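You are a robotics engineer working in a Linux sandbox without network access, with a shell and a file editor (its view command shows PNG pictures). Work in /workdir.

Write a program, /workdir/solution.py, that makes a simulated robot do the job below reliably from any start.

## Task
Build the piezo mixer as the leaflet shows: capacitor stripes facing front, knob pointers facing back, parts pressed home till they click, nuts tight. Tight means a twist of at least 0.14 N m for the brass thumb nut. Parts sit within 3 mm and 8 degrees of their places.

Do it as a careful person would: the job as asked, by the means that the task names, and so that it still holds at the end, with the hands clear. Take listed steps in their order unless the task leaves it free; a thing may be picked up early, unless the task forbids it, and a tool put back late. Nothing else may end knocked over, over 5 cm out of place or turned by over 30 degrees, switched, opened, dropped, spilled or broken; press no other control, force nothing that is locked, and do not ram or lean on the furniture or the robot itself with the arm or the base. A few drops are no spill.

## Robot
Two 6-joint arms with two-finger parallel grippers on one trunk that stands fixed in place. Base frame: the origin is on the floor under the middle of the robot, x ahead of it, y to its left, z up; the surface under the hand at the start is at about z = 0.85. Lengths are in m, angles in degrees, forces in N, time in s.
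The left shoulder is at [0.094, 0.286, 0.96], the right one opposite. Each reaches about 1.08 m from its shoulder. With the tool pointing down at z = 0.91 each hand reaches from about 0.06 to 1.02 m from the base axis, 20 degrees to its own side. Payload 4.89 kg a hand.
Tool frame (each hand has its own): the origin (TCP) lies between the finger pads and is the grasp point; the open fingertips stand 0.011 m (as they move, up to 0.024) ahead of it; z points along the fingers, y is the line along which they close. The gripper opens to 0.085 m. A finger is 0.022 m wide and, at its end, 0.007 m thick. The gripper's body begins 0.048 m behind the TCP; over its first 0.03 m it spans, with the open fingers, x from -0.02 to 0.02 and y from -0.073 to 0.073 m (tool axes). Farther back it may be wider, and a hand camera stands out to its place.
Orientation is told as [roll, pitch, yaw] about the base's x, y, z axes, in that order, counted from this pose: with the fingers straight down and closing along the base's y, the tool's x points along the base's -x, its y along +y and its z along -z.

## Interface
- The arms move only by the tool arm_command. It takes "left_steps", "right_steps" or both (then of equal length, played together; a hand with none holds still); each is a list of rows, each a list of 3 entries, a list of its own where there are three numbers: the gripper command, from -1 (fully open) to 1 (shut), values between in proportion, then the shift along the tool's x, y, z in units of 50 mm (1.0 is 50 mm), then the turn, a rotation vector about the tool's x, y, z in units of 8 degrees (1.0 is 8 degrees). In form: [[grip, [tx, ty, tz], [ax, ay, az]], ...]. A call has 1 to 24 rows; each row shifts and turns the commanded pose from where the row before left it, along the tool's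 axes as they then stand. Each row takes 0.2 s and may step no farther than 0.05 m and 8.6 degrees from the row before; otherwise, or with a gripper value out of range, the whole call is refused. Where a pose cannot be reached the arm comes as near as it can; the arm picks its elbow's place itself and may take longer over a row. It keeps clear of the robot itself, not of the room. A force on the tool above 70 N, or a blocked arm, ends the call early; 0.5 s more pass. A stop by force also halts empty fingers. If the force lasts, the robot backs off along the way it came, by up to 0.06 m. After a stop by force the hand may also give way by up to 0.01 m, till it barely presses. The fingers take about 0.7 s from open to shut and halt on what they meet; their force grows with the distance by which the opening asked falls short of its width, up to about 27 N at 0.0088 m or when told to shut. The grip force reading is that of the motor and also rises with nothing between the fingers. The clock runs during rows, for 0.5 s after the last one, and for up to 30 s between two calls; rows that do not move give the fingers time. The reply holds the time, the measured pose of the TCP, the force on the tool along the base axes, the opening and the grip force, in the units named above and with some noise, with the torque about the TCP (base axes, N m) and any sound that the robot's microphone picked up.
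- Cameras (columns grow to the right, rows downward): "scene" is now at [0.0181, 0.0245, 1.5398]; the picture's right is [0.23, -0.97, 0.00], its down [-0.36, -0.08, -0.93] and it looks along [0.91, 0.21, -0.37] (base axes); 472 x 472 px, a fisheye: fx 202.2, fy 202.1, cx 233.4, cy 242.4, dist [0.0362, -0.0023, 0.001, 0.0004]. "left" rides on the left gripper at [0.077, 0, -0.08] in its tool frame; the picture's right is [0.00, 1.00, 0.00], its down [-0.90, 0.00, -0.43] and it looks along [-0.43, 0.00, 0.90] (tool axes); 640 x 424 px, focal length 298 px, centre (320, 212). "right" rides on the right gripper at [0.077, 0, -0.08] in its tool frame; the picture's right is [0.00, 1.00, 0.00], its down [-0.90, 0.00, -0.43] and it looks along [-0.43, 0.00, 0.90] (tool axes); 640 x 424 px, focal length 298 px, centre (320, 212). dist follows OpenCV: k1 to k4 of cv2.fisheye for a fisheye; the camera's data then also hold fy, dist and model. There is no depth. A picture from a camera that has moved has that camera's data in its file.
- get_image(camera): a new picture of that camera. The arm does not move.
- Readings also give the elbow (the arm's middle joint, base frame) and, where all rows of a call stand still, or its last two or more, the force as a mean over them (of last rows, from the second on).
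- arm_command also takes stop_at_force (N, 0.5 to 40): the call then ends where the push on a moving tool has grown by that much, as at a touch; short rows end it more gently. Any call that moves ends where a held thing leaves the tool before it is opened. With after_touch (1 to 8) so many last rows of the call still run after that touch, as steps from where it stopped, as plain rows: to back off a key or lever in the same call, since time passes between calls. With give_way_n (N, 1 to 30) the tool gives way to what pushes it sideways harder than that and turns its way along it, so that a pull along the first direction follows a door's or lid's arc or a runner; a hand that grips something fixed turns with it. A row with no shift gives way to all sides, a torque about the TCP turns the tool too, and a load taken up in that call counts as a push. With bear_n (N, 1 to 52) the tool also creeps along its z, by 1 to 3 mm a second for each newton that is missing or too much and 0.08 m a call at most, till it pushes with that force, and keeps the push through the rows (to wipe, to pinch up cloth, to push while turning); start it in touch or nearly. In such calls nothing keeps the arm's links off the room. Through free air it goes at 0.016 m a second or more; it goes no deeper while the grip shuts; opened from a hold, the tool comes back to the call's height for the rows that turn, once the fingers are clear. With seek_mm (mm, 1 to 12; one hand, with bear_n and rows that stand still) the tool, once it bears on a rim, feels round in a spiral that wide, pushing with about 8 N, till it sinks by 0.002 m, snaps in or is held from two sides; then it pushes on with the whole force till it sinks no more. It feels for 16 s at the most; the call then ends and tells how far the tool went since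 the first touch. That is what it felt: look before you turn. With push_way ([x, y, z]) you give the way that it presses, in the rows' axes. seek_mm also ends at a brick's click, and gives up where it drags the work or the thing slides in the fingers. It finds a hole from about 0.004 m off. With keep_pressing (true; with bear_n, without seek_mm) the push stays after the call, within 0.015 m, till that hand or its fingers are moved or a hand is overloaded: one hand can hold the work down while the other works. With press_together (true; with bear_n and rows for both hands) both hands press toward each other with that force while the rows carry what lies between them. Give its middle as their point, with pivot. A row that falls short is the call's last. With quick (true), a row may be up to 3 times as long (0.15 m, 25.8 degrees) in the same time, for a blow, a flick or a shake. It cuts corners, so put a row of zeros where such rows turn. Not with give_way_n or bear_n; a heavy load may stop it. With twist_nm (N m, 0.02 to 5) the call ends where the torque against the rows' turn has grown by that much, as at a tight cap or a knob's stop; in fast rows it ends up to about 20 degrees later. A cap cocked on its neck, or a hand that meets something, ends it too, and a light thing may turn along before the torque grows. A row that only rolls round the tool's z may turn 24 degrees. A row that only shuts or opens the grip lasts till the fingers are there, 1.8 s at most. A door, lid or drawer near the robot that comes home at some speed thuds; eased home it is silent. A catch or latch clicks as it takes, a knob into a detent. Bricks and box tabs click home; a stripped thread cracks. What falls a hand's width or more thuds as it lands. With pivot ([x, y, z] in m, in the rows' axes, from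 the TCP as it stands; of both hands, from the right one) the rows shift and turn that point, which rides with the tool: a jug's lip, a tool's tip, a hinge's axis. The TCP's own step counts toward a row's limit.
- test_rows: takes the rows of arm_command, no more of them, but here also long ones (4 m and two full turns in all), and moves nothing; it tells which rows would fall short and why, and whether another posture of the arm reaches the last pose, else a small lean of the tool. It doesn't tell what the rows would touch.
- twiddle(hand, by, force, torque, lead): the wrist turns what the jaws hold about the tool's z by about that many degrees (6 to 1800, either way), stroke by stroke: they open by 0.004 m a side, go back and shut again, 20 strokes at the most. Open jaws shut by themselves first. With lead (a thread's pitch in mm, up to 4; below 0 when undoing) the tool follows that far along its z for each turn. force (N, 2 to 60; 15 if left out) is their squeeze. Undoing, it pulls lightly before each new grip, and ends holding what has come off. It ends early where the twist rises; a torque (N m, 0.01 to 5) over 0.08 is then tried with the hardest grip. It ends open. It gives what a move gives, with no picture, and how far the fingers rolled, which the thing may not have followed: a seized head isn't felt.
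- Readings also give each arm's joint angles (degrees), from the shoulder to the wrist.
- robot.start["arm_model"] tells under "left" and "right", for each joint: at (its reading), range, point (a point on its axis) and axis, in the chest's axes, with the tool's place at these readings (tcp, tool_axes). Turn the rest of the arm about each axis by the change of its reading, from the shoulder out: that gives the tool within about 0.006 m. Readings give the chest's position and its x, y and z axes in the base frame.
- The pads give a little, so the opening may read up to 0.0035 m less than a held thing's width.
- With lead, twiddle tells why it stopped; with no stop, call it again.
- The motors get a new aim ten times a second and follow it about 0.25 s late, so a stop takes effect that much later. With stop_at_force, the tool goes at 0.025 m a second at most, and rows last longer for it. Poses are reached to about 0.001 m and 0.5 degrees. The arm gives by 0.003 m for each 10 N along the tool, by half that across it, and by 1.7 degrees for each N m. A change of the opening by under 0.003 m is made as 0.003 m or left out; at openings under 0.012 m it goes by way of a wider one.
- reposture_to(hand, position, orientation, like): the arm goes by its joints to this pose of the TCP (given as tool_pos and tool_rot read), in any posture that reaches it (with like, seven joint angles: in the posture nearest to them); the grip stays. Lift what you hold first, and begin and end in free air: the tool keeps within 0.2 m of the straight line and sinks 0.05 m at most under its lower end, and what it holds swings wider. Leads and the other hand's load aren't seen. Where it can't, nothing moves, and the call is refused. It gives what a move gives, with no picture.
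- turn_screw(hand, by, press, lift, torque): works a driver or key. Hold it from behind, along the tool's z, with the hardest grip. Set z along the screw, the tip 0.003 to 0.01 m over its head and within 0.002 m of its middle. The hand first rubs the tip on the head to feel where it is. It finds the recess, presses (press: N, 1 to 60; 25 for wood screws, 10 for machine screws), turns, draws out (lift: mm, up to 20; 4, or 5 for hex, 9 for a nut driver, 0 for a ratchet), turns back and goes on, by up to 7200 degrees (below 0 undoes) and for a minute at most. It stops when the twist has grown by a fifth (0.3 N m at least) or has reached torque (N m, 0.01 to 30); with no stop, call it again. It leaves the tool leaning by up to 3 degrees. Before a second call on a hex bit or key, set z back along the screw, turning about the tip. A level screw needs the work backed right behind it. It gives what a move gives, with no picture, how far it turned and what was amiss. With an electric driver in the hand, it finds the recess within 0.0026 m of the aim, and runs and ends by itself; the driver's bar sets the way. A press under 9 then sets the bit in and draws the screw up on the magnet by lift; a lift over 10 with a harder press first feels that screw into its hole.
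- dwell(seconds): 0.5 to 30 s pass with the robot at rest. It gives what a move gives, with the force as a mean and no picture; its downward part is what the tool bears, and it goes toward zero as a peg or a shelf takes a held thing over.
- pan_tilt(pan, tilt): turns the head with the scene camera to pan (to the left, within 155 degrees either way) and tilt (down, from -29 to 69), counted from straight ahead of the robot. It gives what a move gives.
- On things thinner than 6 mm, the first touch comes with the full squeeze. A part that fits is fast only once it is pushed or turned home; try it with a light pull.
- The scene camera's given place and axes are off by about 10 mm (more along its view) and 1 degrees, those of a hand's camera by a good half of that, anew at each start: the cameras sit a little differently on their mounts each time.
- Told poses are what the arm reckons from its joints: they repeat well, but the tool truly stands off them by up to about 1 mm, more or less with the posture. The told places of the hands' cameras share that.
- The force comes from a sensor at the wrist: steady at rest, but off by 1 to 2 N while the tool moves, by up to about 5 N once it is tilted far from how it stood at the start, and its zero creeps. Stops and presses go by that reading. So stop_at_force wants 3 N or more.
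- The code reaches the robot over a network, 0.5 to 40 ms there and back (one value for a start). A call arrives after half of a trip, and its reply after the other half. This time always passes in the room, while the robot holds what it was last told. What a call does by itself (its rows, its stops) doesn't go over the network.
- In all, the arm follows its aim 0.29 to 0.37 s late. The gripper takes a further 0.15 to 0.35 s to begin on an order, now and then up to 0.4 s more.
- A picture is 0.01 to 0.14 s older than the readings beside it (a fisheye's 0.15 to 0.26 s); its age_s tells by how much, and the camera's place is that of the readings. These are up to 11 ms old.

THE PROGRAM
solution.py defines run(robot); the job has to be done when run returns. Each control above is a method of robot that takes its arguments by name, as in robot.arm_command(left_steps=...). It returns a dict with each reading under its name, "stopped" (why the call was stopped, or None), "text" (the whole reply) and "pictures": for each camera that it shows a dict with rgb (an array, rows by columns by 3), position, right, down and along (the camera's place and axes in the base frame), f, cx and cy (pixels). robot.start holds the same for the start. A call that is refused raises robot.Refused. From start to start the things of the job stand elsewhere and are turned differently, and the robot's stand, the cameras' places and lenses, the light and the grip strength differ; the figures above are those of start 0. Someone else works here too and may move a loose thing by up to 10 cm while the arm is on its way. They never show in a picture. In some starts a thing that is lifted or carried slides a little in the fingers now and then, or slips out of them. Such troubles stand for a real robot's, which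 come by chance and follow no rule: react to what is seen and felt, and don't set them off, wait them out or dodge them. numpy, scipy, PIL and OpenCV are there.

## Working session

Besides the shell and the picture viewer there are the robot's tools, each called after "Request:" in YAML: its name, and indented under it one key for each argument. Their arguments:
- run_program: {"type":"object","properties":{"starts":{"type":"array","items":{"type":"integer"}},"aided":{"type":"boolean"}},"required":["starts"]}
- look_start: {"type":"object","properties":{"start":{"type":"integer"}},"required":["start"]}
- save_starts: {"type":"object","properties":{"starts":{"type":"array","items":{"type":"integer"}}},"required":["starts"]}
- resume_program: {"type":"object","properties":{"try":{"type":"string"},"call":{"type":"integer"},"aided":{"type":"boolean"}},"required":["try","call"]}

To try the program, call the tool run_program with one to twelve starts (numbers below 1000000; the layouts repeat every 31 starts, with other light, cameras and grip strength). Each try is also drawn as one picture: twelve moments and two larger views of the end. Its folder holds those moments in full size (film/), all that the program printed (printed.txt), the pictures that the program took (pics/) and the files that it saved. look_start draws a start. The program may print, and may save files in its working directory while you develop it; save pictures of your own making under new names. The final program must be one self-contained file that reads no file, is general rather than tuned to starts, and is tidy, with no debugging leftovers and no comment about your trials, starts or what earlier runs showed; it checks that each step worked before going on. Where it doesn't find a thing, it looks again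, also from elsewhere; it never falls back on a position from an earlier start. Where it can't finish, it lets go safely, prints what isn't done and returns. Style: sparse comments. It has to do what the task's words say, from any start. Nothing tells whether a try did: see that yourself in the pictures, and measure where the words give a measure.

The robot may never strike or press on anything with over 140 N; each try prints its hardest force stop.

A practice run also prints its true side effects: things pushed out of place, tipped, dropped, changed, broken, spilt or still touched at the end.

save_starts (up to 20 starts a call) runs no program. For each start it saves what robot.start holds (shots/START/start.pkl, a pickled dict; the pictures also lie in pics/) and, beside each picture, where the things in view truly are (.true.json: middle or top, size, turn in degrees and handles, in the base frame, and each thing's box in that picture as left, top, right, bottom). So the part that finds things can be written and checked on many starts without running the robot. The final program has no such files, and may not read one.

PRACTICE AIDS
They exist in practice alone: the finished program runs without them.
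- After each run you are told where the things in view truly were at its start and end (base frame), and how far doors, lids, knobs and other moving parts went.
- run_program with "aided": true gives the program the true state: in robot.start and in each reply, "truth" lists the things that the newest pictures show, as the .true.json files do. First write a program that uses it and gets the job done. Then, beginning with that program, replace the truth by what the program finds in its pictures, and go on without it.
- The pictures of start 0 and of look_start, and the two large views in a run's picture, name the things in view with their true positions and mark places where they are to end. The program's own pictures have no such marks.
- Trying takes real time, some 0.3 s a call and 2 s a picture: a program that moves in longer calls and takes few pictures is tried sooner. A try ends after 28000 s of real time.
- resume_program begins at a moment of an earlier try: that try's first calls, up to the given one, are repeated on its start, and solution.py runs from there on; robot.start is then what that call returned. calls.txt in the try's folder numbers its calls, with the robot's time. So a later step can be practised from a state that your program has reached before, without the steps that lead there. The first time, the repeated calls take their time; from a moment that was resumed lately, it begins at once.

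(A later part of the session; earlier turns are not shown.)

```bash
cd /workdir && cat src/45_bench.py
```

```text
GRID = np.stack(np.meshgrid(np.arange(0.1, 1.35, 0.005), np.arange(-0.5, 1, 0.005), [TABLE], indexing="ij"), -1)[:, :, 0]


class Thing:
    def __init__(self, name, form):
        self.name, self.form = name, form
        self.pose, self.level, self.last_seen, self.inspected, self.home = None, True, None, False, None

    @property
    def middle(self):
        return apply(self.pose, self.form.middle)

    @property
    def askew(self):
        """Whether a small thing lies otherwise than is usual for it."""
        usual = self.level and abs(self.pose[2, :3] @ self.form.rests[0][2]) > 0.9 and self.pose[2, 2] > -0.9
        return not self.form.large and not usual

    def claim(self, fit, T):
        """Among things that look alike, the one last seen at a pose has the best claim to it."""
        middle = self.form.middle
        return fit + 0.01 * (self.last_seen is not None and np.linalg.norm(apply(T - self.last_seen, middle)) < 0.01)

    def lose(self):
        if self.pose is not None:
            self.pose, self.last_seen, self.inspected = None, self.pose, False


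def table_map(views, paint):
    """The cells of the table's plane that show a paint in some view."""
    cells = np.zeros(GRID.shape[:2], np.uint8)
    for view in views:
        mask = np.uint8((LIKELIHOOD[PAINT[paint]] > LIKELIHOOD.min(0) + 1.5).take(view.code))
        cells |= cv2.remap(mask, np.float32(view.project(GRID)), None, cv2.INTER_NEAREST)
    return cv2.morphologyEx(cells, cv2.MORPH_OPEN, disc(2))


def mat_edges(views):
    """The x of the mat's front and back and the y of its right and left, as far as the views show it."""
    count, label, stats, _ = cv2.connectedComponentsWithStats(table_map(views, "mat"))
    if count < 2:
        raise Trouble("the mat isn't in sight")
    mat = label == 1 + stats[1:, 4].argmax()
    return (*GRID[mat.sum(1) > 10, 0, 0][[0, -1]], *GRID[0, mat.sum(0) > 10, 1][[0, -1]])


class Bench:
    """What is known of the table and the things on it."""

    def __init__(self, things):
        self.things, self.furniture, self.backdrop = things, [], []

    def measure(self, views):
        """Finds the mat, the walls at its left and back, the leaflet on it and the clutter to its right."""
        self.front, back, self.right, self.wall = mat_edges(views)
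        x, y = GRID[..., 0], GRID[..., 1]
        paper = table_map(views, "paper") > table_map(views, "mat")
        paper &= (x > self.front + 0.2) & (y > self.right) & (y < self.wall)
        paper = cv2.morphologyEx(np.uint8(paper), cv2.MORPH_OPEN, np.ones((1, 69), np.uint8)) > 0
        rows = np.flatnonzero(paper.any(1))
        foot, left = (x[rows[0], 0] - 0.005, y[0, paper[rows[0]]].max()) if len(rows) else (back - 0.2, self.wall)
        self.foot = foot
        foot, left, back, right, front = np.array([foot, left, back, self.right, self.front]) / MM
        solids = [box(foot + 100 + 5 * i, left - 210, 200 - 10 * i, 440, 17 * i, 17 * i + 17, "paper") for i in range(16)]
        solids += [box(back + 200, 0, 400, 2000, 0, 1000, "paper"), box(foot + 180, right - 300, 400, 600, 0, 320, "paper"),
                   box(front + 500, right - 335, 1000, 600, 0, 45, "paper")]
        self.furniture = [(Shape(solids, 2000, 2000), pose(TABLE * EZ))]
        self.backdrop = [(Shape([box(700, 204, 1400, 400, 0, 600, "white")], 2000, 2000), pose((0, self.wall, TABLE)))]

    def placed(self, *without):
        return self.furniture + [(t.form.shape, t.pose) for t in self.things if t.pose is not None and t not in without]

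    def on_mat(self, point):
        return self.front < point[0] < self.foot + 0.15 and self.right < point[1] < self.wall

    def ground_at(self, point, form):
        """The relief of the large things if a part at a point may rest on one of them."""
        large = [(t.form.shape, t.pose) for t in self.things if t.form.large and t.pose is not None]
        near = [(shape, T) for shape, T in large if shape.depth(apply(inv(T), point)) < form.radius]
        return Relief(near, self.wall) if near and (form.stand or not form.large) else None

    def show(self, views, *without):
        for view in views:
            view.expect(self.backdrop + self.placed(*without))

    def find(self, views):
        """Looks for all things whose place isn't known, the large ones first."""
        lost = [t for t in self.things if t.pose is None]
        for group in [[t] for t in lost if t.form.large] + [[t for t in lost if not t.form.large]]:
            if not group:
                continue
            self.show(views)
            sites = self.sites(views, dict.fromkeys(t.form for t in group))
            worth = [[t.claim(*site[t.form][:2]) if t.form in site else 0 for site in sites] for t in group]
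            for row, column in zip(*linear_sum_assignment(worth, maximize=True)):
                if worth[row][column] > 0.3:
                    self.place(group[row], views, *sites[column][group[row].form][1:])
                    dbg("found", group[row].name, group[row].middle / MM, group[row].pose[2, :3] * 10, group[row].level, round(worth[row][column], 2), ERR(group[row]))

    def place(self, thing, views, T, level):
        """Settles the pose of a thing that was found; a nut looks alike from both sides, so it keeps its last sense."""
        form, play = thing.form, thing.form.play(2, 3, level)
        turns = (0, 180) if thing.name in ("rack", "panel") else (0,)
        fits = [refit(views, form, T @ pose(R=rot(EZ, turn)), play, any_spin=True) for turn in turns]
        T = max(fits, key=lambda fit: quality(views, form, *fit))[0]
        if form.spin and abs(T[2, 2]) < 0.9:
            T = right_way_round(views, form, T, play)
        if thing.name == "nut" and T[:3, 2] @ (EZ if thing.last_seen is None else thing.last_seen[:3, 2] + 0.2 * EZ) < 0:
            T = T @ NUT_OVER
        thing.pose, thing.level = T, level

    def sites(self, views, forms):
        """For each place where one of some forms may lie: how well each of them fits there, and how it would lie."""
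        candidates = []
        for form in forms:
            for point in [p for p in sightings(views, form) if self.on_mat(p)][:2 if form.large else 8]:
                showing = [v for v in views if v.inside(v.project(point), -20 - 800 * form.radius)]
                T, level = pose_near(showing, form, point, self.ground_at(point, form))
                like, area = likeness(showing, form, T)
                free = not any(overlap(form, T, t.form, t.pose) for t in self.things if t.pose is not None)
                for twin in (t.middle for t in self.things if t.form is form and t.pose is not None):
                    free &= not any(form.shape.hides(apply(inv(T), [twin]), apply(inv(T), v.camera[:3, 3]))[0] for v in showing)
                if like > 0.3 and area > 120 and free and self.on_mat(apply(T, form.middle)):
                    candidates.append((like * area, like, form, T, level))
        leaders, sites = [], []
        for odds, like, form, T, level in sorted(candidates, key=lambda c: -c[0]):
            same = [i for i, (_, other, at) in enumerate(leaders) if overlap(form, T, other, at) or overlap(other, at, form, T)]
            if not same:
                same = [len(sites)]
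                leaders.append((odds, form, T))
                sites.append({})
            sites[same[0]].setdefault(form, (like * odds / leaders[same[0]][0], T, level))
        return sites

    def review(self, view, *without):
        """Looks anew for things that a view should show and doesn't, and for those that are missing."""
        for thing in [t for t in self.things if t.pose is not None and t not in without]:
            distance = np.linalg.norm(thing.middle - view.camera[:3, 3])
            if distance < 0.4 and view.inside(view.project(thing.middle), 20):
                self.show([view], thing)
                like, area = likeness([view], thing.form, thing.pose)
                if like < -0.2 and area > 0.5 * thing.form.area * (view.f / distance) ** 2:
                    dbg("DOUBT", thing.name, round(like, 2), int(area), ERR(thing))
                    self.track(thing, [view], 3, 8)
        self.find([view])

    def track(self, thing, views, mm, degrees):
        """Refines the pose of a thing on the table from close views; false if they show that it isn't there."""
        form, upright = thing.form, abs(thing.pose[2, 2]) > 0.7
        self.show(views, thing)
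        play = form.play(mm, degrees, thing.level) * (1, 1, 1, 1, 1, 1, upright)
        T, found = refit(views, form, thing.pose, play, any_spin=upright)
        if form.by_marks and not upright:
            T = form.by_marks(views, T)
        like, area = likeness(views, form, T)
        dbg("  track", thing.name, DIFF(thing.pose, T), f"f{found:.2f} l{like:.2f}", int(area), ERR(thing, T))
        if area < (6000 if form.large else 300):
            return True
        if found < 0.3 or found + 0.2 * like < 0.5:
            thing.lose()
            return False
        thing.pose = T
        if (found + 0.2 * like < 0.75 or not thing.level) and thing.name not in ("chassis", "rack"):
            self.second_guess(thing, views, found + 0.2 * like)
        return True

    def second_guess(self, thing, views, fit):
        """Takes a wholly new pose for a thing if there is one that fits much better, or as well and rests level."""
        form, other = thing.form, copy.copy(thing)
        other.lose()
        self.place(other, views, *pose_near(views, form, thing.middle, self.ground_at(thing.middle, form)))
        T, found = refit(views, form, other.pose, form.play(1, 2, other.level))
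        dbg("  guess", thing.name, DIFF(thing.pose, T), f"{fit:.2f} {quality(views, form, T, found):.2f}", ERR(thing, T))
        if quality(views, form, T, found) > fit + (-0.05 if other.level and not thing.level else 0.15):
            thing.pose, thing.level = T, other.level

    def track_held(self, thing, view):
        """Refines the pose of a thing in the fingers, allowing for a slide where the view shows one; false if none fits."""
        form, axes = thing.form, view.tool[:3, :3]
        self.show([view], thing)
        standing = abs(thing.pose[:3, 2] @ axes[:, 2]) > 0.7
        play = np.array([0.5, 0.3, 0.2, 0, 0.2, 0.3 * form.yaw, 2.5 * form.spin * standing])
        T, found = refit([view], form, thing.pose, play, axes)
        play = np.array([1.5, 0.3, 3, 0, min(7, 0.13 / form.radius), 0.3 * form.yaw, 5 * form.spin * standing])
        slid, found_slid = refit([view], form, thing.pose, play, axes)
        dbg("  held", thing.name, DIFF(thing.pose, T, axes), f"f{found:.2f} l{likeness([view], form, T)[0]:.2f}", ERR(thing, T))
        distance, angle = gap_between(T, slid)
        dbg("    alt", DIFF(thing.pose, slid, axes), f"{found_slid - found:.2f}")
        if found_slid > found + 0.14 and (distance > 1.2 * MM or angle > 4):
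            T, found = slid, found_slid
            dbg("  SLID", thing.name, DIFF(thing.pose, T, axes), f"f{found:.2f} l{likeness([view], form, T)[0]:.2f}", ERR(thing, T))
        if likeness([view], form, T)[1] > 300 and quality([view], form, T, found) < 0.3:
            return False
        thing.pose = T
        return True

    def relief(self, *without):
        return Relief(self.placed(*without), self.wall)

    def free_spots(self, relief):
        """Bare places on the mat, those that both hands reach best coming first."""
        points = GRID[::2, ::2].reshape(-1, 3)
        x, y = points[:, 0], points[:, 1]
        points = points[(x > self.front + 0.07) & (x < self.foot - 0.1) & (y > self.right + 0.06) & (y < self.wall - 0.2)]
        points, spots = points[relief.under(points, 56) <= TABLE + MM], []
        for point in points[np.argsort(np.hypot(points[:, 0] - 0.42, points[:, 1] - 0.03))]:
            if len(spots) < 4 and all(np.linalg.norm(point - spot) > 0.07 for spot in spots):
                spots.append(point)
        return spots


def overlap(form, T, other, at):
    """Whether a good part of a thing would lie inside another."""
    core = 0.7 * form.body + 0.3 * form.middle
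    return np.mean(other.shape.depth(apply(inv(at) @ T, core)) < -0.5 * MM) > 0.2
```

```bash
cd /workdir && cat src/80_job.py
```

```text
CRUISE = TABLE + 0.095
WRIST_SWEEP = 166


class Job:
    def __init__(self, robot):
        self.robot, self.steps = robot, leaflet_steps()
        self.arms = self.left, self.right = Arm(robot, "left"), Arm(robot, "right")
        self.mixer = Thing("chassis", Form(chassis_solids(), "board", 9))
        parts = [Thing(kind.name, kind.form) for kind, _ in self.steps]
        self.bench = Bench([self.mixer, Thing("rack", Form(rack_solids(), "pink", 7)), *parts])
        self.kinds = {kind.form: kind for kind, _ in self.steps}
        self.target = self.entered = None

    def survey(self):
        for arm in self.arms:
            arm.calibrate()
        views = [self.left.view(self.robot.start["pictures"]["left"])]
        wall = mat_edges(views)[3]
        for arm, y in ((self.right, wall - 0.63), (self.left, wall - 0.27)):
            for x, lean in ((0.36, 0), (0.72, 15), (0.58, 0)):
                arm.move(pose((x, y, TABLE + 0.28), rot(EY, -lean) @ DOWN), 0.045)
                views.append(arm.look())
            if arm is self.right:
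                arm.move(self.parking(arm), 0.045)
        self.bench.measure(views)
        self.bench.find(views)

    def parking(self, arm):
        return pose((0.35, -0.38, TABLE + 0.23) if arm is self.right else (0.4, min(0.38, self.bench.wall - 0.22), TABLE + 0.5), DOWN)

    def use(self, arm):
        """Takes the other arm out of the way."""
        other = self.right if arm is self.left else self.left
        if gap_between(other.tool, self.parking(other))[0] > 0.02:
            self.travel(other, self.parking(other))

    def aloft(self, arm, tool):
        """The pose straight above a tool pose at which hand and load clear everything, as far as the arm reaches."""
        points = np.concatenate([*hand_points(20, 20), *([arm.load_points()] if arm.load else [])])
        lifts = np.linspace(0, max(0, CRUISE - apply(tool, points)[:, 2].min()), 12)
        tools = shifted(np.tile(tool, (12, 1, 1)), lifts[:, None] * EZ)
        return tools[max(1, np.cumprod(joints_for(arm.side, tools)[1]).sum()) - 1]

    def rise(self, arm, **options):
        top = self.aloft(arm, arm.tool)
        if gap_between(top, arm.tool)[0] > 5 * MM and not arm.move(top, **options):
            raise Trouble("the hand was held back")

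    def travel(self, arm, goal):
        self.rise(arm)
        relief = self.bench.relief(*(a.load for a in self.arms))
        way = relief.transit(arm.side, arm.joints, joints_for(arm.side, goal)[0][0], arm.opening, arm.load_points())
        if way is None and all(gap_between(end, self.parking(arm))[0] > 0.02 for end in (arm.tool, goal)):
            self.travel(arm, self.parking(arm))
            return self.travel(arm, goal)
        if way is None:
            raise Trouble("there is no free way for the arm")
        arrived = arm.follow(way)
        distance, angle = gap_between(arm.tool, goal)
        if not arrived or distance > 0.01 or angle > 3:
            raise Trouble("the arm didn't get to its goal")

    def view_of(self, point, distance, way=-EZ, unlike=None):
        """A picture of a point from about a distance, looking nearly along way, from another side than the view unlike."""
        turns = [rot(EZ, yaw) @ rot(EY, lean) @ DOWN for yaw in range(0, 360, 20) for lean in (35, 20, 5, -10, -25)]
        aims = {(0, -0.2, 1): 0, (0, -0.3, 1.4): 3, (-0.45, -0.3, 1.1): 4, (0.45, -0.3, 1.1): 4}
        tools = np.array([pose(point - turn @ apply(LENS, distance * np.array(aim)), turn) for aim in aims for turn in turns])
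        relief, sight = self.bench.relief(*(arm.load for arm in self.arms)), unit(point - (tools @ LENS)[:, :3, 3])
        new = sight @ unit(point - unlike.camera[:3, 3]) < 0.75 if unlike else True
        options = []
        for arm in self.arms:
            q, cost = posture(arm.side, tools, 0)
            cost += np.abs(q - arm.joints).max(1) / 60 + (arm is self.right) - 10 * sight @ way
            cost += np.repeat(list(aims.values()), len(turns))
            usable = new & relief.arm_clear(arm.side, q) & (relief.headroom(tools, 0.085, arm.load_points()) > 0.025)
            options += [(c, arm, tool) for c, tool in zip(np.where(usable, cost, np.inf), tools)]
        cost, arm, tool = min(options, key=lambda option: option[0])
        if not np.isfinite(cost):
            return None
        self.use(arm)
        self.rise(arm)
        if not arm.load:
            arm.set_opening(0.085)
        self.travel(arm, tool)
        return arm.look()

    def search(self, thing):
        """Looks for a thing where it was last seen, then all over the mat."""
        bench = self.bench
        points = [] if thing.last_seen is None else [np.r_[thing.last_seen[:2, 3], TABLE]] * 2
        points += [np.array([x, y, TABLE]) for x in np.linspace(bench.front + 0.12, bench.foot - 0.08, 3)
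                   for y in np.linspace(bench.wall - 0.13, bench.right + 0.13, 3)]
        view = None
        for point in points:
            if thing.pose is None and (view := self.view_of(point, 0.3, unlike=view) or self.view_of(point, 0.3)):
                bench.review(view)
                bench.find([view])
        if thing.pose is None:
            raise Trouble(f"the {thing.name} can't be found")

    def inspect(self, thing):
        """Looks closely at a thing and its neighbours from two sides, at the ends of one that lies."""
        point, views = thing.middle, []
        for end in (1, -1):
            way = unit(end * thing.pose[:3, 2] * (1, 1, 0) - EZ)
            views += filter(None, [self.view_of(point, 0.17, way, views[0] if views else None)])
        near = {t: t.pose for t in self.bench.things
                if t.pose is not None and not t.form.large and np.linalg.norm(t.middle - point) < 0.06}
        if views:
            for other in near:
                other.lose()
            self.bench.find(views)
        for other, old in near.items():
            if other.pose is None and other is not thing:
                other.pose = old
            other.inspected = other.pose is not None

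    def planner(self, thing, kind, seat):
        return Planner(self.arms, self.bench, kind, thing, [self.mixer.pose @ seat @ turn for turn in kind.turns])

    def plan(self, kind, seat):
        """A part of a kind, its next carries, and whether they end in the seat."""
        bench = self.bench
        things = [t for t in bench.things if t.form is kind.form and t.pose is not None]
        things = [t for t in things if self.mixer.form.shape.depth(apply(inv(self.mixer.pose), t.middle)) < 0.02] or things
        planners = {thing: self.planner(thing, kind, seat) for thing in things}
        thing, route = min(((t, planners[t].finish(t.pose)) for t in things), key=lambda option: price(option[1]))
        for limit in (3.5, price(route) - 1) if price(route) > 4.5 else ():
            for other in things:
                if carry := planners[other].stop_over(limit):
                    return other, [carry], False
        if route:
            return thing, route, True
        neighbours = [t for t in bench.things if t.pose is not None and not t.form.large and t not in things
                      and any(np.linalg.norm(t.middle - thing.middle) < 0.06 for thing in things)]
        for other in things + neighbours:
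            if carry := self.planner(other, self.kinds[other.form], seat).fetch():
                return other, [carry], False
        self.target = things[0] if things else None
        raise Trouble(f"there is no way to take the {kind.name}")

    def pick(self, thing, carry):
        """Takes a thing from the table; false if it doesn't lie as planned."""
        arm, planned, opening = carry.arm, thing.pose, carry.width + 2 * FINGER_GAP
        self.use(arm)
        self.rise(arm)
        arm.set_opening(opening)
        self.travel(arm, self.aloft(arm, planned @ carry.grasp))
        for back, mm, degrees in ((0.035, 3, 8), (0.01, 1.5, 3)):
            view = arm.look()
            self.bench.review(view, thing)
            if not self.bench.track(thing, [view], mm, degrees):
                self.bench.find([view])
                return False
            tool = thing.pose @ carry.grasp
            distance, angle = gap_between(tool, planned @ carry.grasp)
            if distance > 0.01 or angle > 12 or not self.bench.relief(thing).room_for(tool[None], opening, carry.width, 1)[0]:
                return False
            way_in = unit(EZ - tool[2, 1] * tool[:3, 1])
            if not arm.move(shifted(tool, back * way_in), stop_at_force=8):
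                raise Trouble("the hand met something on its way down")
        if not arm.move(tool, 3 * MM, stop_at_force=6) and gap_between(arm.tool, tool)[0] > 2.5 * MM:
            raise Trouble(f"the fingers didn't get round the {thing.name}")
        arm.grasp(thing, carry)
        thing.home = thing.pose
        if not carry.loose:
            self.track_load(arm)
        self.rise(arm)
        return True

    def track_load(self, arm):
        view = arm.look()
        if not self.bench.track_held(arm.load, view):
            raise Trouble(f"the {arm.load.name} sits askew in the fingers")
        arm.held = inv(arm.tool) @ arm.load.pose
        return view

    def put_down(self, arm, end, loose):
        """Lowers the load till it touches the table, lets go and sees how it lies."""
        thing = arm.load
        self.travel(arm, self.aloft(arm, end @ inv(arm.held)))
        if not loose:
            self.track_load(arm)
        tool = end @ inv(arm.held)
        if arm.move(shifted(tool, 0.012 * EZ), stop_at_force=6):
            arm.move(shifted(tool, -0.012 * EZ), 2 * MM, stop_at_force=4)
        arm.release(FINGER_GAP)
        arm.follow([], rest=5)
        self.rise(arm)
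        thing.lose()
        self.bench.find([arm.look()])
        self.search(thing)

    def hand_over(self, kind, seat, give, take):
        """Passes the load to the other hand; gives that hand's carry."""
        giver, taker, thing = give.arm, take.arm, give.arm.load
        self.travel(giver, give.end @ inv(giver.held))
        self.track_load(giver)
        taker.set_opening(take.width + 0.014)
        self.travel(taker, thing.pose @ take.grasp @ pose(-0.06 * EZ))
        planner, views = self.planner(thing, kind, seat), []
        for back in (0.06, 0.025):
            views.append(taker.look())
            for view in views:
                view.hands[1:] = [(finger_shape(round(giver.opening / MM)), thing.pose @ inv(giver.held))]
            self.bench.show(views, thing)
            play = np.array([2.5, 2.5, 0.5, 0.5, 0.5, 0.5, 4 * thing.form.spin]) / len(views)
            T, found = refit(views, thing.form, thing.pose, play, views[-1].camera[:3, :3], any_spin=True)
            dbg("  offered", DIFF(thing.pose, T), f"f{found:.2f} l{likeness(views, thing.form, T)[0]:.2f}", ERR(thing, T))
            grasp = inv(T) @ shifted(giver.tool, T[:3, 3] - apply(giver.tool, giver.held[:3, 3]))
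            take = planner.take_over(taker, T, grasp, give.width)
            if not take or found < 0.48:
                raise Trouble(f"the {thing.name} can't be taken over as it is held")
            thing.pose, giver.held = T, inv(grasp)
            for distance in (back, back - 0.025):
                if not taker.move(T @ take.grasp @ pose(-distance * EZ), stop_at_force=6):
                    raise Trouble(f"the second hand didn't get round the {thing.name}")
        taker.grasp(thing, take)
        giver.release(7 * MM)
        giver.move(giver.tool @ pose(-0.06 * EZ), stop_at_force=8)
        thing.pose = taker.tool @ taker.held
        self.track_load(taker)
        self.use(taker)
        return take

    def line_up(self, arm, kind, seat):
        """Brings the load to just above its seat, steering by the pictures; false if the mixer isn't there."""
        thing = arm.load
        aside = pose(-0.035 * EX * thing.form.large)
        self.travel(arm, self.aloft(arm, self.mixer.pose @ seat @ inv(arm.held) @ aside))
        for height, play in ((2 * MM, 3),) if thing.form.large else ((7 * MM, 3), (2 * MM, 1)):
            view = self.track_load(arm)
            if not self.bench.track(self.mixer, [view], play, play / 2):
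                self.bench.find([view])
                return False
            seen, _ = refit([view], self.mixer.form, self.mixer.pose, np.array([0.7, 0.7, 1, 0.3, 0.3, 0.3, 0]))
            tool = pose((seen @ seat)[:3, 3], (self.mixer.pose @ seat)[:3, :3]) @ inv(arm.held)
            above = shifted(tool, (kind.rim + height) * EZ)
            if not joints_for(arm.side, [tool, above])[1].all():
                raise Trouble(f"the seat of the {thing.name} is out of reach")
            if gap_between(above, shifted(arm.tool, (above[2, 3] - arm.tool[2, 3]) * EZ))[0] > 3 * MM:
                arm.move(shifted(above, (arm.tool[2, 3] - above[2, 3]) * EZ), stop_at_force=6)
            if not arm.move(above, stop_at_force=6) and arm.tool[2, 3] > above[2, 3] + 0.012:
                raise Trouble(f"the {thing.name} met something above its seat")
        if not arm.stopped:
            arm.settle(above)
        return True

    def offset(self, thing, seat):
        """How far a part is beside and above its seat, and by how many degrees it leans."""
        T = inv(self.mixer.pose @ seat) @ thing.pose
        return np.linalg.norm(T[:2, 3]), T[2, 3], math.degrees(math.acos(np.clip(T[2, 2], -1, 1)))

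    def insert(self, arm, kind, seat):
        for attempt, twist in enumerate((0, 0, 5, -5)):
            self.search(self.mixer)
            turned = seat @ pose(R=rot(EZ, twist * (kind.name == "capacitor")))
            if self.line_up(arm, kind, turned) and self.push(arm, kind, seat, attempt):
                return
        raise Trouble(f"the {kind.name} didn't find its seat")

    def push(self, arm, kind, seat, attempt):
        """Presses a lined-up part in, feeling for the hole if it stops on the rim; false if it didn't go in."""
        thing, arm.clicked = arm.load, False
        force = min(kind.force, (0.82 + 0.06 * attempt) * arm.squeeze)
        arm.move(shifted(arm.tool, -(kind.rim + 4 * MM) * EZ), 2 * MM, stop_at_force=5)
        dbg("  touched", DIFF(self.mixer.pose @ seat, thing.pose), ERR(thing))
        if kind.name == "panel":
            for _ in range(2):
                if self.offset(thing, seat)[1] > 2.5 * MM:
                    arm.press(force, seek_mm=3)
            return self.offset(thing, seat)[1] < 2.5 * MM
        if self.offset(thing, seat)[1] > kind.rim - 2 * MM or attempt:
            arm.seek(12 if kind.name == "capacitor" else force, 2 + attempt, undo_drift=kind.name != "nut")
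        if not arm.clicked:
            arm.press(force, rest=10)
        dbg("  pressed", arm.clicked, DIFF(self.mixer.pose @ seat, thing.pose), ERR(thing))
        if kind.name == "nut":
            return self.start_thread(arm, seat)
        if arm.clicked:
            return True
        seen = self.bench.track_held(thing, arm.look())
        beside, above, lean = self.offset(thing, seat)
        return seen and beside < 3 * MM and lean < 8 and above < kind.rim - 2.5 * MM or arm.tug()

    def start_thread(self, arm, seat):
        """Turns a nut onto its stud as far as the wrist goes; true if it has caught."""
        if self.offset(arm.load, seat)[1] < 2.8 * MM:
            arm.held = arm.held @ NUT_OVER
            raise Trouble("the nut slides over the thread, so it is upside down")
        arm.press(4, rest=2)
        arm.swivel(arm.load.pose[:3, 3], -WRIST_SWEEP - SIDE[arm.side] * arm.joints[5], 8, bear_n=4, twist_nm=0.1)
        return arm.tug()

    def tighten(self, arm, thing, seat):
        """Runs a nut down in long strokes, then twists it tight."""
        grip = np.r_[thing.pose[:2, 3], (self.mixer.pose @ seat)[2, 3] + 4.1 * MM + finger_reach(arm.width)]
        for _ in range(12):
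            if not arm.move(pose(grip, rot(EZ, rotvec(arm.tool[:3, :3] @ DOWN)[2]) @ DOWN), stop_at_force=12):
                raise Trouble("the fingers didn't get round the nut")
            arm.roll(-WRIST_SWEEP + SIDE[arm.side] * arm.joints[5])
            arm.jaws(0)
            if abs(arm.opening - arm.width) > 3 * MM:
                raise Trouble("the fingers didn't close on the nut as expected")
            free = arm.roll(2 * WRIST_SWEEP, twist_nm=0.1)
            dbg("  stroke", free, arm.joints[5], ERR(thing, self.mixer.pose @ seat))
            if not free:
                arm.read(self.robot.twiddle(hand=arm.side, by=90, torque=0.2))
                arm.set_opening(arm.opening)
                if "torque" in arm.stopped:
                    arm.clicked = True
                    return
            arm.release()
        raise Trouble("the nut didn't come tight")

    def tap(self, arm, thing, seat):
        """Pushes a part home with the shut fingertips; false if it stays up."""
        turn, top = arm.tool[:3, :3], apply(self.mixer.pose @ seat, thing.form.shape.outer[:, 2].max() * EZ)
        corner = np.array([-6 * MM * np.clip(20 * turn[2, 0], -1, 1), 0, finger_reach(0) - 5 * MM])
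        tool = pose(top + 5 * MM * EZ - turn @ corner, turn)
        arm.jaws(0)
        for force in (36, 40):
            arm.move(shifted(tool, 0.012 * EZ), stop_at_force=6)
            arm.move(shifted(tool, -0.012 * EZ), 1.5 * MM, stop_at_force=force)
            dbg("  tapped", arm.clicked, (arm.tool[2, 3] - tool[2, 3]) / MM)
            arm.clicked |= abs(arm.tool[2, 3] - tool[2, 3]) < 1.2 * MM
            if arm.clicked:
                break
        return arm.clicked

    def aim(self, arm, thing, seat, tool):
        """Grips a seated knob again and turns its pointer to the back."""
        turn = rotvec((self.mixer.pose @ seat @ inv(thing.pose))[:3, :3])[2]
        arm.set_opening(arm.width + 2 * RELEASE_GAP)
        if arm.move(shifted(tool, 0.02 * EZ), stop_at_force=8) and arm.move(tool, 3 * MM, stop_at_force=6):
            arm.jaws(0)
            arm.swivel(thing.pose[:3, 3], turn, 2, twist_nm=0.25)
            arm.release()

    def sits(self, arm, thing, seat):
        """Lifts the hand off a part and sees how it sits in its seat; false if it isn't there."""
        form = thing.form
        if self.aloft(arm, arm.tool)[2, 3] > arm.tool[2, 3] + 0.02:
            arm.move(shifted(arm.tool, 0.025 * EZ), stop_at_force=8)
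        arm.set_opening(0.085)
        self.rise(arm)
        view = arm.look()
        thing.pose, thing.level = self.mixer.pose @ seat, True
        if not form.large and not self.bench.track(self.mixer, [view], 3, 1.5):
            self.search(self.mixer)
        self.bench.show([view], thing)
        play = np.array([1, 1, 2, 0, 0, 0.5 * form.yaw, 5 * form.spin])
        thing.pose, found = refit([view], form, self.mixer.pose @ seat, play, any_spin=True)
        dbg("  seated", thing.name, DIFF(self.mixer.pose @ seat, thing.pose), f"f{found:.2f} l{likeness([view], form, thing.pose)[0]:.2f}", ERR(thing))
        _, above, lean = self.offset(thing, seat)
        return quality([view], form, thing.pose, found) > 0.35 and above < self.kinds[form].rim - 1.5 * MM and lean < 20

    def secure(self, kind, again):
        """Drives home and checks the part that was let go in its seat, which from then on is part of the mixer."""
        arm, thing, seat, tool = self.entered
        if again:
            self.use(arm)
            self.travel(arm, self.aloft(arm, tool))
        there = not again and (arm.clicked or kind.name in ("nut", "panel")) or self.sits(arm, thing, seat)
        if there and kind.name == "nut":
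            arm.set_opening(arm.width + 2 * RELEASE_GAP)
            self.tighten(arm, thing, seat)
        elif there and kind.name != "panel" and (again or not arm.clicked):
            there = self.tap(arm, thing, seat)
        if not (there and self.sits(arm, thing, seat) or arm.clicked):
            self.entered = None
            thing.lose()
            raise Trouble(f"the {thing.name} isn't in its seat")
        if self.offset(thing, seat)[1] > 2.5 * MM and not again:
            raise Trouble(f"the {thing.name} stands too high")
        for _ in range(3 * kind.name.endswith("knob")):
            if gap_between(self.mixer.pose @ seat, thing.pose)[1] > 3.5:
                self.aim(arm, thing, seat, tool)
                self.sits(arm, thing, seat)
        self.entered = None
        self.bench.things.remove(thing)
        solids = self.mixer.form.shape.solids + [solid.moved(seat) for solid in thing.form.shape.solids]
        self.mixer.form = Form(solids, "grey" if any(s.paint == "grey" for s in solids) else "board", 9)

    def advance(self, kind, seat):
        """Takes a part one leg of its way; true once it has been let go in its seat."""
        bench, parts = self.bench, [t for t in self.bench.things if t.form is kind.form]
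        self.search(self.mixer)
        for thing in parts:
            if thing.last_seen is not None or all(t.pose is None for t in parts):
                self.search(thing)
        for thing in parts:
            if thing.pose is not None and not thing.form.large and not thing.inspected and any(
                    t.pose is not None and t.askew and np.linalg.norm(t.middle - thing.middle) < 0.05 for t in bench.things):
                self.inspect(thing)
        if all(t.pose is None for t in parts):
            return False
        thing, route, final = self.plan(kind, seat)
        self.target, arm = thing, route[-1].arm
        dbg("plan", thing.name, final, [(c.arm.side, round(c.cost, 1), np.r_[c.grasp[:3, 3] / MM, c.grasp[:3, 2] * 10]) for c in route])
        if not self.pick(thing, route[0]):
            return False
        if not final:
            self.put_down(arm, route[0].end, route[0].loose)
            return False
        carry = self.hand_over(kind, seat, *route) if len(route) == 2 else route[0]
        seat = min((seat @ turn for turn in kind.turns), key=lambda s: self.seat_cost(arm, kind, s, carry.end))
        self.insert(arm, kind, seat)
        arm.release()
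        self.entered = arm, thing, seat, arm.tool
        return True

    def seat_cost(self, arm, kind, seat, planned):
        if kind.name != "nut":
            return gap_between(self.mixer.pose @ seat, planned)[1]
        q, fine = joints_for(arm.side, self.mixer.pose @ seat @ inv(arm.held))
        return -SIDE[arm.side] * q[0, 5] if fine[0] and abs(q[0, 5]) < WRIST_SWEEP else np.inf

    def recover(self):
        """Lets go safely of whatever a hand holds, and takes both hands up."""
        for arm in self.arms:
            if arm.dropped:
                arm.load.lose()
                arm.load = None
        for arm in sorted(self.arms, key=lambda arm: arm.load is not None):
            thing = arm.load
            if not thing:
                if arm.grip > 0.99 and arm.opening > 5 * MM:
                    arm.jaws(arm.opening + 2 * RELEASE_GAP)
                arm.move(arm.tool @ pose(-0.02 * EZ), stop_at_force=10)
                self.rise(arm, stop_at_force=15)
                continue
            self.use(arm)
            self.rise(arm, stop_at_force=12)
            spot = self.bench.free_spots(self.bench.relief(thing))[0]
            end = thing.form.rested(shifted(thing.pose, spot - thing.middle)[None])[0]
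            self.put_down(arm, thing.home if thing.form.large else end, True)
        thing = self.target
        if not self.entered and thing in self.bench.things and thing.pose is not None and not thing.form.large:
            self.inspect(thing)

    def let_go(self):
        """Sets down whatever a hand still holds, right where it is, and lifts both hands clear."""
        for arm in self.arms:
            if arm.load:
                arm.load = None
                arm.move(shifted(arm.tool, (TABLE - arm.tool[2, 3]) * EZ), 5 * MM, stop_at_force=4)
            if arm.grip > 0.99:
                arm.jaws(arm.opening + 2 * FINGER_GAP)
            arm.move(self.aloft(arm, arm.tool), stop_at_force=15)

    def fit(self, kind, seat):
        troubles = []
        for _ in range(20):
            try:
                if troubles and troubles[-1]:
                    self.recover()
                again = bool(self.entered)
                if again or self.advance(kind, seat):
                    return self.secure(kind, again)
                troubles.append(None)
            except (Trouble, self.robot.Refused) as trouble:
                dbg("TROUBLE", trouble)
                troubles.append(trouble)
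                if sum(map(bool, troubles)) > 6:
                    raise Trouble(trouble) from trouble
        raise Trouble(f"the {kind.name} didn't get into its seat")


def run(robot):
    job, done = Job(robot), 0
    try:
        job.survey()
        for kind, seat in job.steps:
            dbg("=====", kind.name, CHECKPOINT(job, done))
            job.fit(kind, seat)
            done += 1
        for arm in job.arms:
            job.use(arm)
    except (Trouble, robot.Refused) as trouble:
        print(f"Stopped: {trouble}. Not done:", ", ".join(kind.name for kind, _ in job.steps[done:]))
        job.let_go()
```

```bash
cd /workdir && ls runs/022_start70 runs/022_start70/pics | head -60; head -30 runs/022_start70/out.txt | cut -c1-170; cat pv.py rec.py
```

```text
runs/022_start70:
calls.txt
film
film.png
job.pkl
log.pkl
out.txt
pics
printed.txt
recs.pkl
solution.py
states.pkl
tracks.pkl

runs/022_start70/pics:
000_left.json
000_left.png
000_right.json
000_right.png
000_scene.json
000_scene.png
002_right.json
002_right.png
005_right.json
005_right.png
007_right.json
007_right.png
011_left.json
011_left.png
013_left.json
013_left.png
015_left.json
015_left.png
018_left.json
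018_left.png
020_left.json
020_left.png
025_left.json
025_left.png
028_left.json
028_left.png
031_left.json
031_left.png
043_left.json
043_left.png
045_left.json
045_left.png
049_left.json
049_left.png
051_left.json
051_left.png
056_left.json
056_left.png
060_left.json
060_left.png
062_left.json
062_left.png
073_left.json
073_left.png
079_left.json
#1 t4.7 r4.8  {'right_steps': 3} p[0.3602, 0.06, 1.1301] F[0.2, 0.1, 0.3] w85.2 g0.1
#2 pic right r1.0
#3 t7.0 r2.9  {'right_steps': 8} p[0.7198, 0.0598, 1.1291] F[0.0, 0.2, -0.5] w85.2 g0.1
#4 pic right r1.8
#5 t8.5 r1.9  {'right_steps': 4} p[0.5801, 0.0606, 1.1302] F[0.1, 0.1, -0.3] w85.2 g0.0
#6 pic right r0.9
#7 t11.7 r3.4  {'right_steps': 12} p[0.3498, -0.3798, 1.0808] F[0.3, 0.4, 0.0] w85.2 g0.1
#8 t13.0 r1.8  {'left_steps': 3} p[0.3598, 0.4196, 1.1298] F[-0.2, 1.5, 0.0] w85.2 g0.0
#9 pic left r1.4
#10 t15.5 r2.9  {'left_steps': 9} p[0.7203, 0.4194, 1.1303] F[-1.0, -0.7, -0.7] w85.2 g0.1
#11 pic left r1.0
#12 t17.0 r2.0  {'left_steps': 4} p[0.5794, 0.4206, 1.1292] F[0.2, 0.5, -1.0] w85.2 g0.1
#13 pic left r1.0
found chassis [720.3 274.5 886.6] [ 0.  0. 10.] True 1.39 E[ 0.3 -0.5 -0. ] tilt 0/0 yaw 0.0
found rack [754.3 519.4 857. ] [-0.  0. 10.] True 1.66 E-
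found panel [895.  276.4 874.6] [ 0.  0. 10.] True 1.84 E[-3.   1.4  2.6] tilt 0/0 yaw -0.1
found battery [857.4 451.3 858.4] [ 0.  0. 10.] True 1.34 E[-0.6 -0.7 -0.6] tilt 0/0 yaw -0.2
  end f0.39 pins 1.62
  end f0.33 pins 1.62
found capacitor [1069.8  440.4  860.7] [-8.3 -5.6 -0. ] True 1.08 E[350.8 -31.6 -12.3] tilt 90/0 yaw -122.8
found capacitor [719.  567.8 872.9] [-0.  0. 10.] True 0.8 E[ 0.  -0.2 -0.1] tilt 0/0 yaw 0.1
found module [850.7 638.1 861.5] [ 0. -0. 10.] True 1.84 E-
found red card [582.9 609.3 855.8] [-10.  -0.  -0.] True 1.63 E[-0.1 -0.7 -0.2] tilt 90/90 yaw 0.6
found yellow card [542.5 513.9 855.8] [-10.   0.  -0.] True 1.46 E[-0.5 -1.1 -0.2] tilt 90/90 yaw 0.0
found green card [567.1 400.2 855.8] [-10.  -0.   0.] True 1.59 E[-0.9  0.2 -0.2] tilt 90/90 yaw -0.4
found blue card [574.8 288.6 855.8] [-10.  -0.   0.] True 1.18 E[-1.2  0.6 -0.2] tilt 90/90 yaw -0.5
found nut [653.8  48.9 855. ] [-0. -0. 10.] True 1.66 E[-0.2  0.9  0. ] tilt 0/0 yaw 0.0
found nut [623.3  -3.1 855. ] [ 0.  0. 10.] True 1.62 E[-0.7  1.9  0. ] tilt 0/0 yaw 0.0
found nut [637.4  91.8 855. ] [ 0.  0. 10.] True 1.6 E[-0.6  1.8  0. ] tilt 0/0 yaw 0.0
found nut [769.9  85.9 855. ] [-0.  0. 10.] True 1.59 E[-0.1  1.9  0. ] tilt 0/0 yaw 0.0
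"pv.py run n[:x0,y0,x1,y1] ... : montage of a run's pictures by call number"
from dev import *
def show(ims,cols=3,name='a'):
    h=max(i.shape[0] for i in ims);w=max(i.shape[1] for i in ims);ims=[np.pad(i,((0,h-i.shape[0]),(0,w-i.shape[1]),(0,0))) for i in ims]
    cols=min(cols,len(ims));ims+=[ims[0]*0]*(-len(ims)%cols)
    cv2.imwrite(f'/workdir/tmp/{name}.png',np.vstack([np.hstack(ims[i:i+cols]) for i in range(0,len(ims),cols)]))
if __name__=='__main__':
    P={n:p for n,s,p,_,_ in pics(sys.argv[1])};ims=[]
    for a in sys.argv[2:]:
        n,*c=a.split(':');im=bgr(P[int(n)])
        if c: x0,y0,x1,y1=(200,100,440,300) if c[0]=='c' else map(int,c[0].split(','));im=im[y0:y1,x0:x1]
        im=cv2.resize(im,None,fx=420/im.shape[1],fy=420/im.shape[1],interpolation=cv2.INTER_CUBIC if c else cv2.INTER_AREA);cv2.putText(im,n,(3,14),0,.5,(255,255,255));ims.append(im)
    show(ims)
"replay of recorded Bench calls"
from dev import *
from pv import show
import dev
class _U(pickle.Unpickler):
    def persistent_load(s,n): return globals()[n] if n!='robot' else None
Form.by_marks=None;Bench.backdrop=[]
_K={k.name:k for k,_ in leaflet_steps()}
def records(run,fresh=True):
    d=glob.glob(f'/workdir/runs/{run}')[0]
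    R=_U(open(d+'/recs.pkl','rb')).load();C=calls(run)
    out=[]
    for n,name,b,args,truth in R:
        def full(a):
            if isinstance(a,tuple) and a and a[0]=='view':
                p=C[a[1]][2]['pictures'][a[2]];v=View(p,a[6],a[3],a[4]) if len(a)>6 else View(p,pose(p['position'],np.stack([p['right'],p['down'],p['along']],1))@inv(LENS),LENS@a[3],a[4]);v.hands=a[5];v.n=a[1];v.side=a[2];return v
            return [full(x) for x in a] if isinstance(a,list) else a
        if fresh:
            for t in b.things:
                if t.name in _K: t.form=_K[t.name].form
        out.append((n,name,b,(lambda args=args,full=full:[full(a) for a in args]),truth,args[0].name if isinstance(args[0],Thing) else None))
    return out
def truth_of(truth,thing,T=None):
    T=thing.pose if T is None else T
    c=[t for t in truth if all(w in t['name'] for w in thing.name.split())]
    return min(c,key=lambda t:np.linalg.norm(t['centre']-apply(T,thing.form.middle))) if c else None
def yaw_err(T,t,period=360):
    v=-T[:3,2] if t['tilt']>60 else T[:3,0]
    return (np.degrees(np.arctan2(v[1],v[0]))-t['yaw']+period/2)%period-period/2
def crop(view,shape,T,size=300,dots=True,margin=8,gain=1):
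    px=view.project(apply(T,shape.outer));c=(px.min(0)+px.max(0))/2;h=np.ptp(px,axis=0).max()/2+margin;s=size/2/h
    M=np.array([[s,0,size/2-.5-s*c[0]],[0,s,size/2-.5-s*c[1]]])
    im=cv2.warpAffine(np.clip(view.rgb[:,:,::-1]*gain,0,255).astype('u1'),M,(size,size),flags=cv2.INTER_CUBIC)
    if dots:
        idx=view.edge_samples(shape,T)
        for u,v in view.project(apply(T,shape.edges[idx,:3]))@M[:,:2].T+M[:,2]: cv2.circle(im,(int(round(u)),int(round(v))),1,(255,0,255),-1)
    cv2.putText(im,str(view.n),(3,14),0,.5,(255,255,255))
    return im
if __name__=='__main__':
    ims=[]
    for run in sys.argv[2:]:
      for n,name,b,args,truth,tn in records(run):
        if tn and sys.argv[1] in tn:
            a=args();t=a[0];v=a[1] if name=='track_held' else a[1][0]
            try: getattr(b,name)(*a)
            except Trouble as e: print(n,e)
            if t.pose is not None: ims.append(crop(v,t.form.shape,t.pose))
    show(ims[:20],5)
def job_at(run,call):
    "the Job as it was at the last record up to a call"
    import rec
    r=[r for r in records(run) if r[0]<=call][-1];n,name,b,args,truth,tn=r
    try: getattr(b,name)(*args())
    except Trouble: pass
    job=Job(Stub(calls(run)[0][2]));job.bench=b;job.mixer=b.things[0];job.kinds={k.form:k for k in _K.values()}
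    return job,truth
def plan_at(run,call,step):
    job,truth=job_at(run,call);k,seat=leaflet_steps()[step];t=time.time()
    try:
        thing,route,final=job.plan(_K[k.name],seat)
        print(call,thing.name,final,[(c.arm.side,round(float(c.cost),1),c.loose,(thing.pose@c.grasp)[:3,2].round(1),c.end[2,:3].round(1)) for c in route],round(time.time()-t,1),'s')
    except Trouble as e: print(call,e,round(time.time()-t,1),'s')
    return job
```

```bash
cd /workdir && export OMP_NUM_THREADS=1 PYTHONPATH=/workdir:$PYTHONPATH && python - <<'E'
import cv2,numpy as np,glob
fs=['000_left','011_left','013_left','015_left','060_left','062_left']
ims=[cv2.imread(f'runs/022_start70/pics/{f}.png') for f in fs]
cv2.imwrite('tmp/a.png',np.vstack([np.hstack(ims[i:i+2]) for i in (0,2,4)]))
E
grep -n "cap" runs/022_start70/out.txt | head -40 | cut -c1-170
```

```text
20:found capacitor [1069.8  440.4  860.7] [-8.3 -5.6 -0. ] True 1.08 E[350.8 -31.6 -12.3] tilt 90/0 yaw -122.8
21:found capacitor [719.  567.8 872.9] [-0.  0. 10.] True 0.8 E[ 0.  -0.2 -0.1] tilt 0/0 yaw 0.1
75:===== capacitor cpu 60
78:found capacitor [1096.2  457.7  865.9] [-0.  0. 10.] True 1.5 E[377.2 -14.3  -7.1] tilt 0/0 yaw -13.8
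79:plan capacitor True [('left', np.float64(1.8), array([ 2.5,  0. , 28.8, -1.7,  0. , -9.8]))]
83:  track capacitor [-0.2 -0.8  0.   0.  -0.  -0.7] f0.80 l0.53 1703 E[-0.2 -1.  -0.1] tilt 0/0 yaw -0.6
86:  track capacitor [-0.1  0.2  0.   0.   0.   0.3] f0.77 l0.77 2854 E[-0.3 -0.7 -0.1] tilt 0/0 yaw -0.3
91:  held capacitor [-0.3 -0.  -0.1  0.1  0.  -0.3] f0.71 l0.68 E[-0.8 -1.  -0. ] tilt 0/0 yaw 0.4
96:  held capacitor [ 0.1 -0.  -0.   0.1  0.  -0.3] f0.74 l-0.02 E[-1.1 -0.4  0.2] tilt 0/0 yaw 1.3
101:  held capacitor [-0.  -0.  -0.   0.   0.  -0.2] f0.73 l-0.66 E[-1.  -0.5 -0.2] tilt 0/0 yaw 0.9
115:  seated capacitor [ 0.3  0.1  0.6  0.  -0.  -0.3] f0.75 l-1.16 E[-0.3 -1.1  0.6] tilt 0/0 yaw -0.4
116:===== capacitor cpu 63
117:TROUBLE there is no way to take the capacitor
123:found capacitor [1077.3  469.6  865.9] [-0. -0. 10.] True 1.31 E[358.3  -2.4  -7.1] tilt 0/0 yaw 17.4
124:TROUBLE there is no way to take the capacitor
130:found capacitor [1103.6  476.5  865.9] [ 0.  0. 10.] True 1.42 E[384.6   4.5  -7.1] tilt 0/0 yaw -11.3
131:TROUBLE there is no way to take the capacitor
137:found capacitor [1107.6  477.4  865.9] [ 0.  0. 10.] True 1.48 E[388.6   5.4  -7.1] tilt 0/0 yaw -25.6
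138:TROUBLE there is no way to take the capacitor
145:found capacitor [1051.   518.4  866. ] [-0. -0. 10.] True 1.11 E[332.   46.4  -7. ] tilt 0/0 yaw 66.4
146:plan capacitor False [('left', np.float64(2.2), array([-5.6, -5.4, 24.1,  3.6,  3.4, -8.7]))]
150:  track capacitor [ 3.3 -2.   0.   0.   0.  18.4] f0.24 l-1.57 2413 E[335.3  44.4  -7. ] tilt 0/0 yaw 84.8
153:found capacitor [1030.   437.9  860.8] [ 3.3 -9.4 -0. ] True 1.22 E[311.  -34.1 -12.2] tilt 90/0 yaw -4.7
161:found capacitor [980.3 315.1 864.9] [-0.8 -5.2  8.5] False 0.42 E[ 261.3 -156.9   -8.1] tilt 32/0 yaw -90.6
162:TROUBLE there is no way to take the capacitor
173:found capacitor [774.  186.9 878.3] [ 7.2 -7.  -0. ] True 1.11 E[  2.  -80.1  -6.7] tilt 90/0 yaw 25.2
174:plan capacitor False [('left', np.float64(1.9), array([ 16.6, -16.3,   9.2,  -7.2,   7. ,   0. ]))]
177:  track capacitor [ 1.5  3.1 -0.   0.   0.   0.9] f0.19 l-1.96 1410 E[  3.5 -76.8  -6.7] tilt 90/0 yaw 26.1
180:found capacitor [692.4 263.5 883.6] [ 4.7 -7.1 -5.3] False 1.37 E[-79.6  -3.5  -1.4] tilt 122/0 yaw -157.9
185:found capacitor [719.3 471.9 872.9] [-0. -0. 10.] True 1.46 E[ 0.3 -0.1 -0.1] tilt 0/0 yaw -1.9
186:plan capacitor True [('left', np.float64(0.8), array([ -0. ,  -0. ,  27.3,   0. ,   0. , -10. ]))]
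189:  track capacitor [-0.2 -0.4  0.   0.   0.   1.3] f0.83 l1.37 1893 E[ 0.  -0.5 -0.1] tilt 0/0 yaw -0.6
192:  track capacitor [ 0.  -0.2  0.   0.   0.   0.7] f0.80 l1.30 3089 E[ 0.1 -0.7 -0.1] tilt 0/0 yaw 0.2
197:  held capacitor [ 0.1 -0.   0.   0.   0.  -0.2] f0.80 l1.20 E[-0.  -0.3 -0.1] tilt 0/0 yaw 0.2
202:  held capacitor [-0.4  0.  -0.1 -0.   0.  -0.1] f0.63 l-0.04 E[ 0.4 -0.5 -0.3] tilt 0/0 yaw -11.7
204:  SLID capacitor [  0.3  -0.1  -0.7   0.    0.5 -10.8] f0.78 l0.11 E[-0.2 -0.6  0.4] tilt 1/0 yaw -1.0
208:  held capacitor [-0.   0.   0.  -0.  -0.  -1.4] f0.82 l0.71 E[-0.1  0.  -0.4] tilt 0/1 yaw 0.3
221:  seated capacitor [ 0.2 -0.2  0.4 -0.   0.  -0.3] f0.75 l-0.77 E[-0.  -0.9 -0.6] tilt 0/1 yaw -0.4
```

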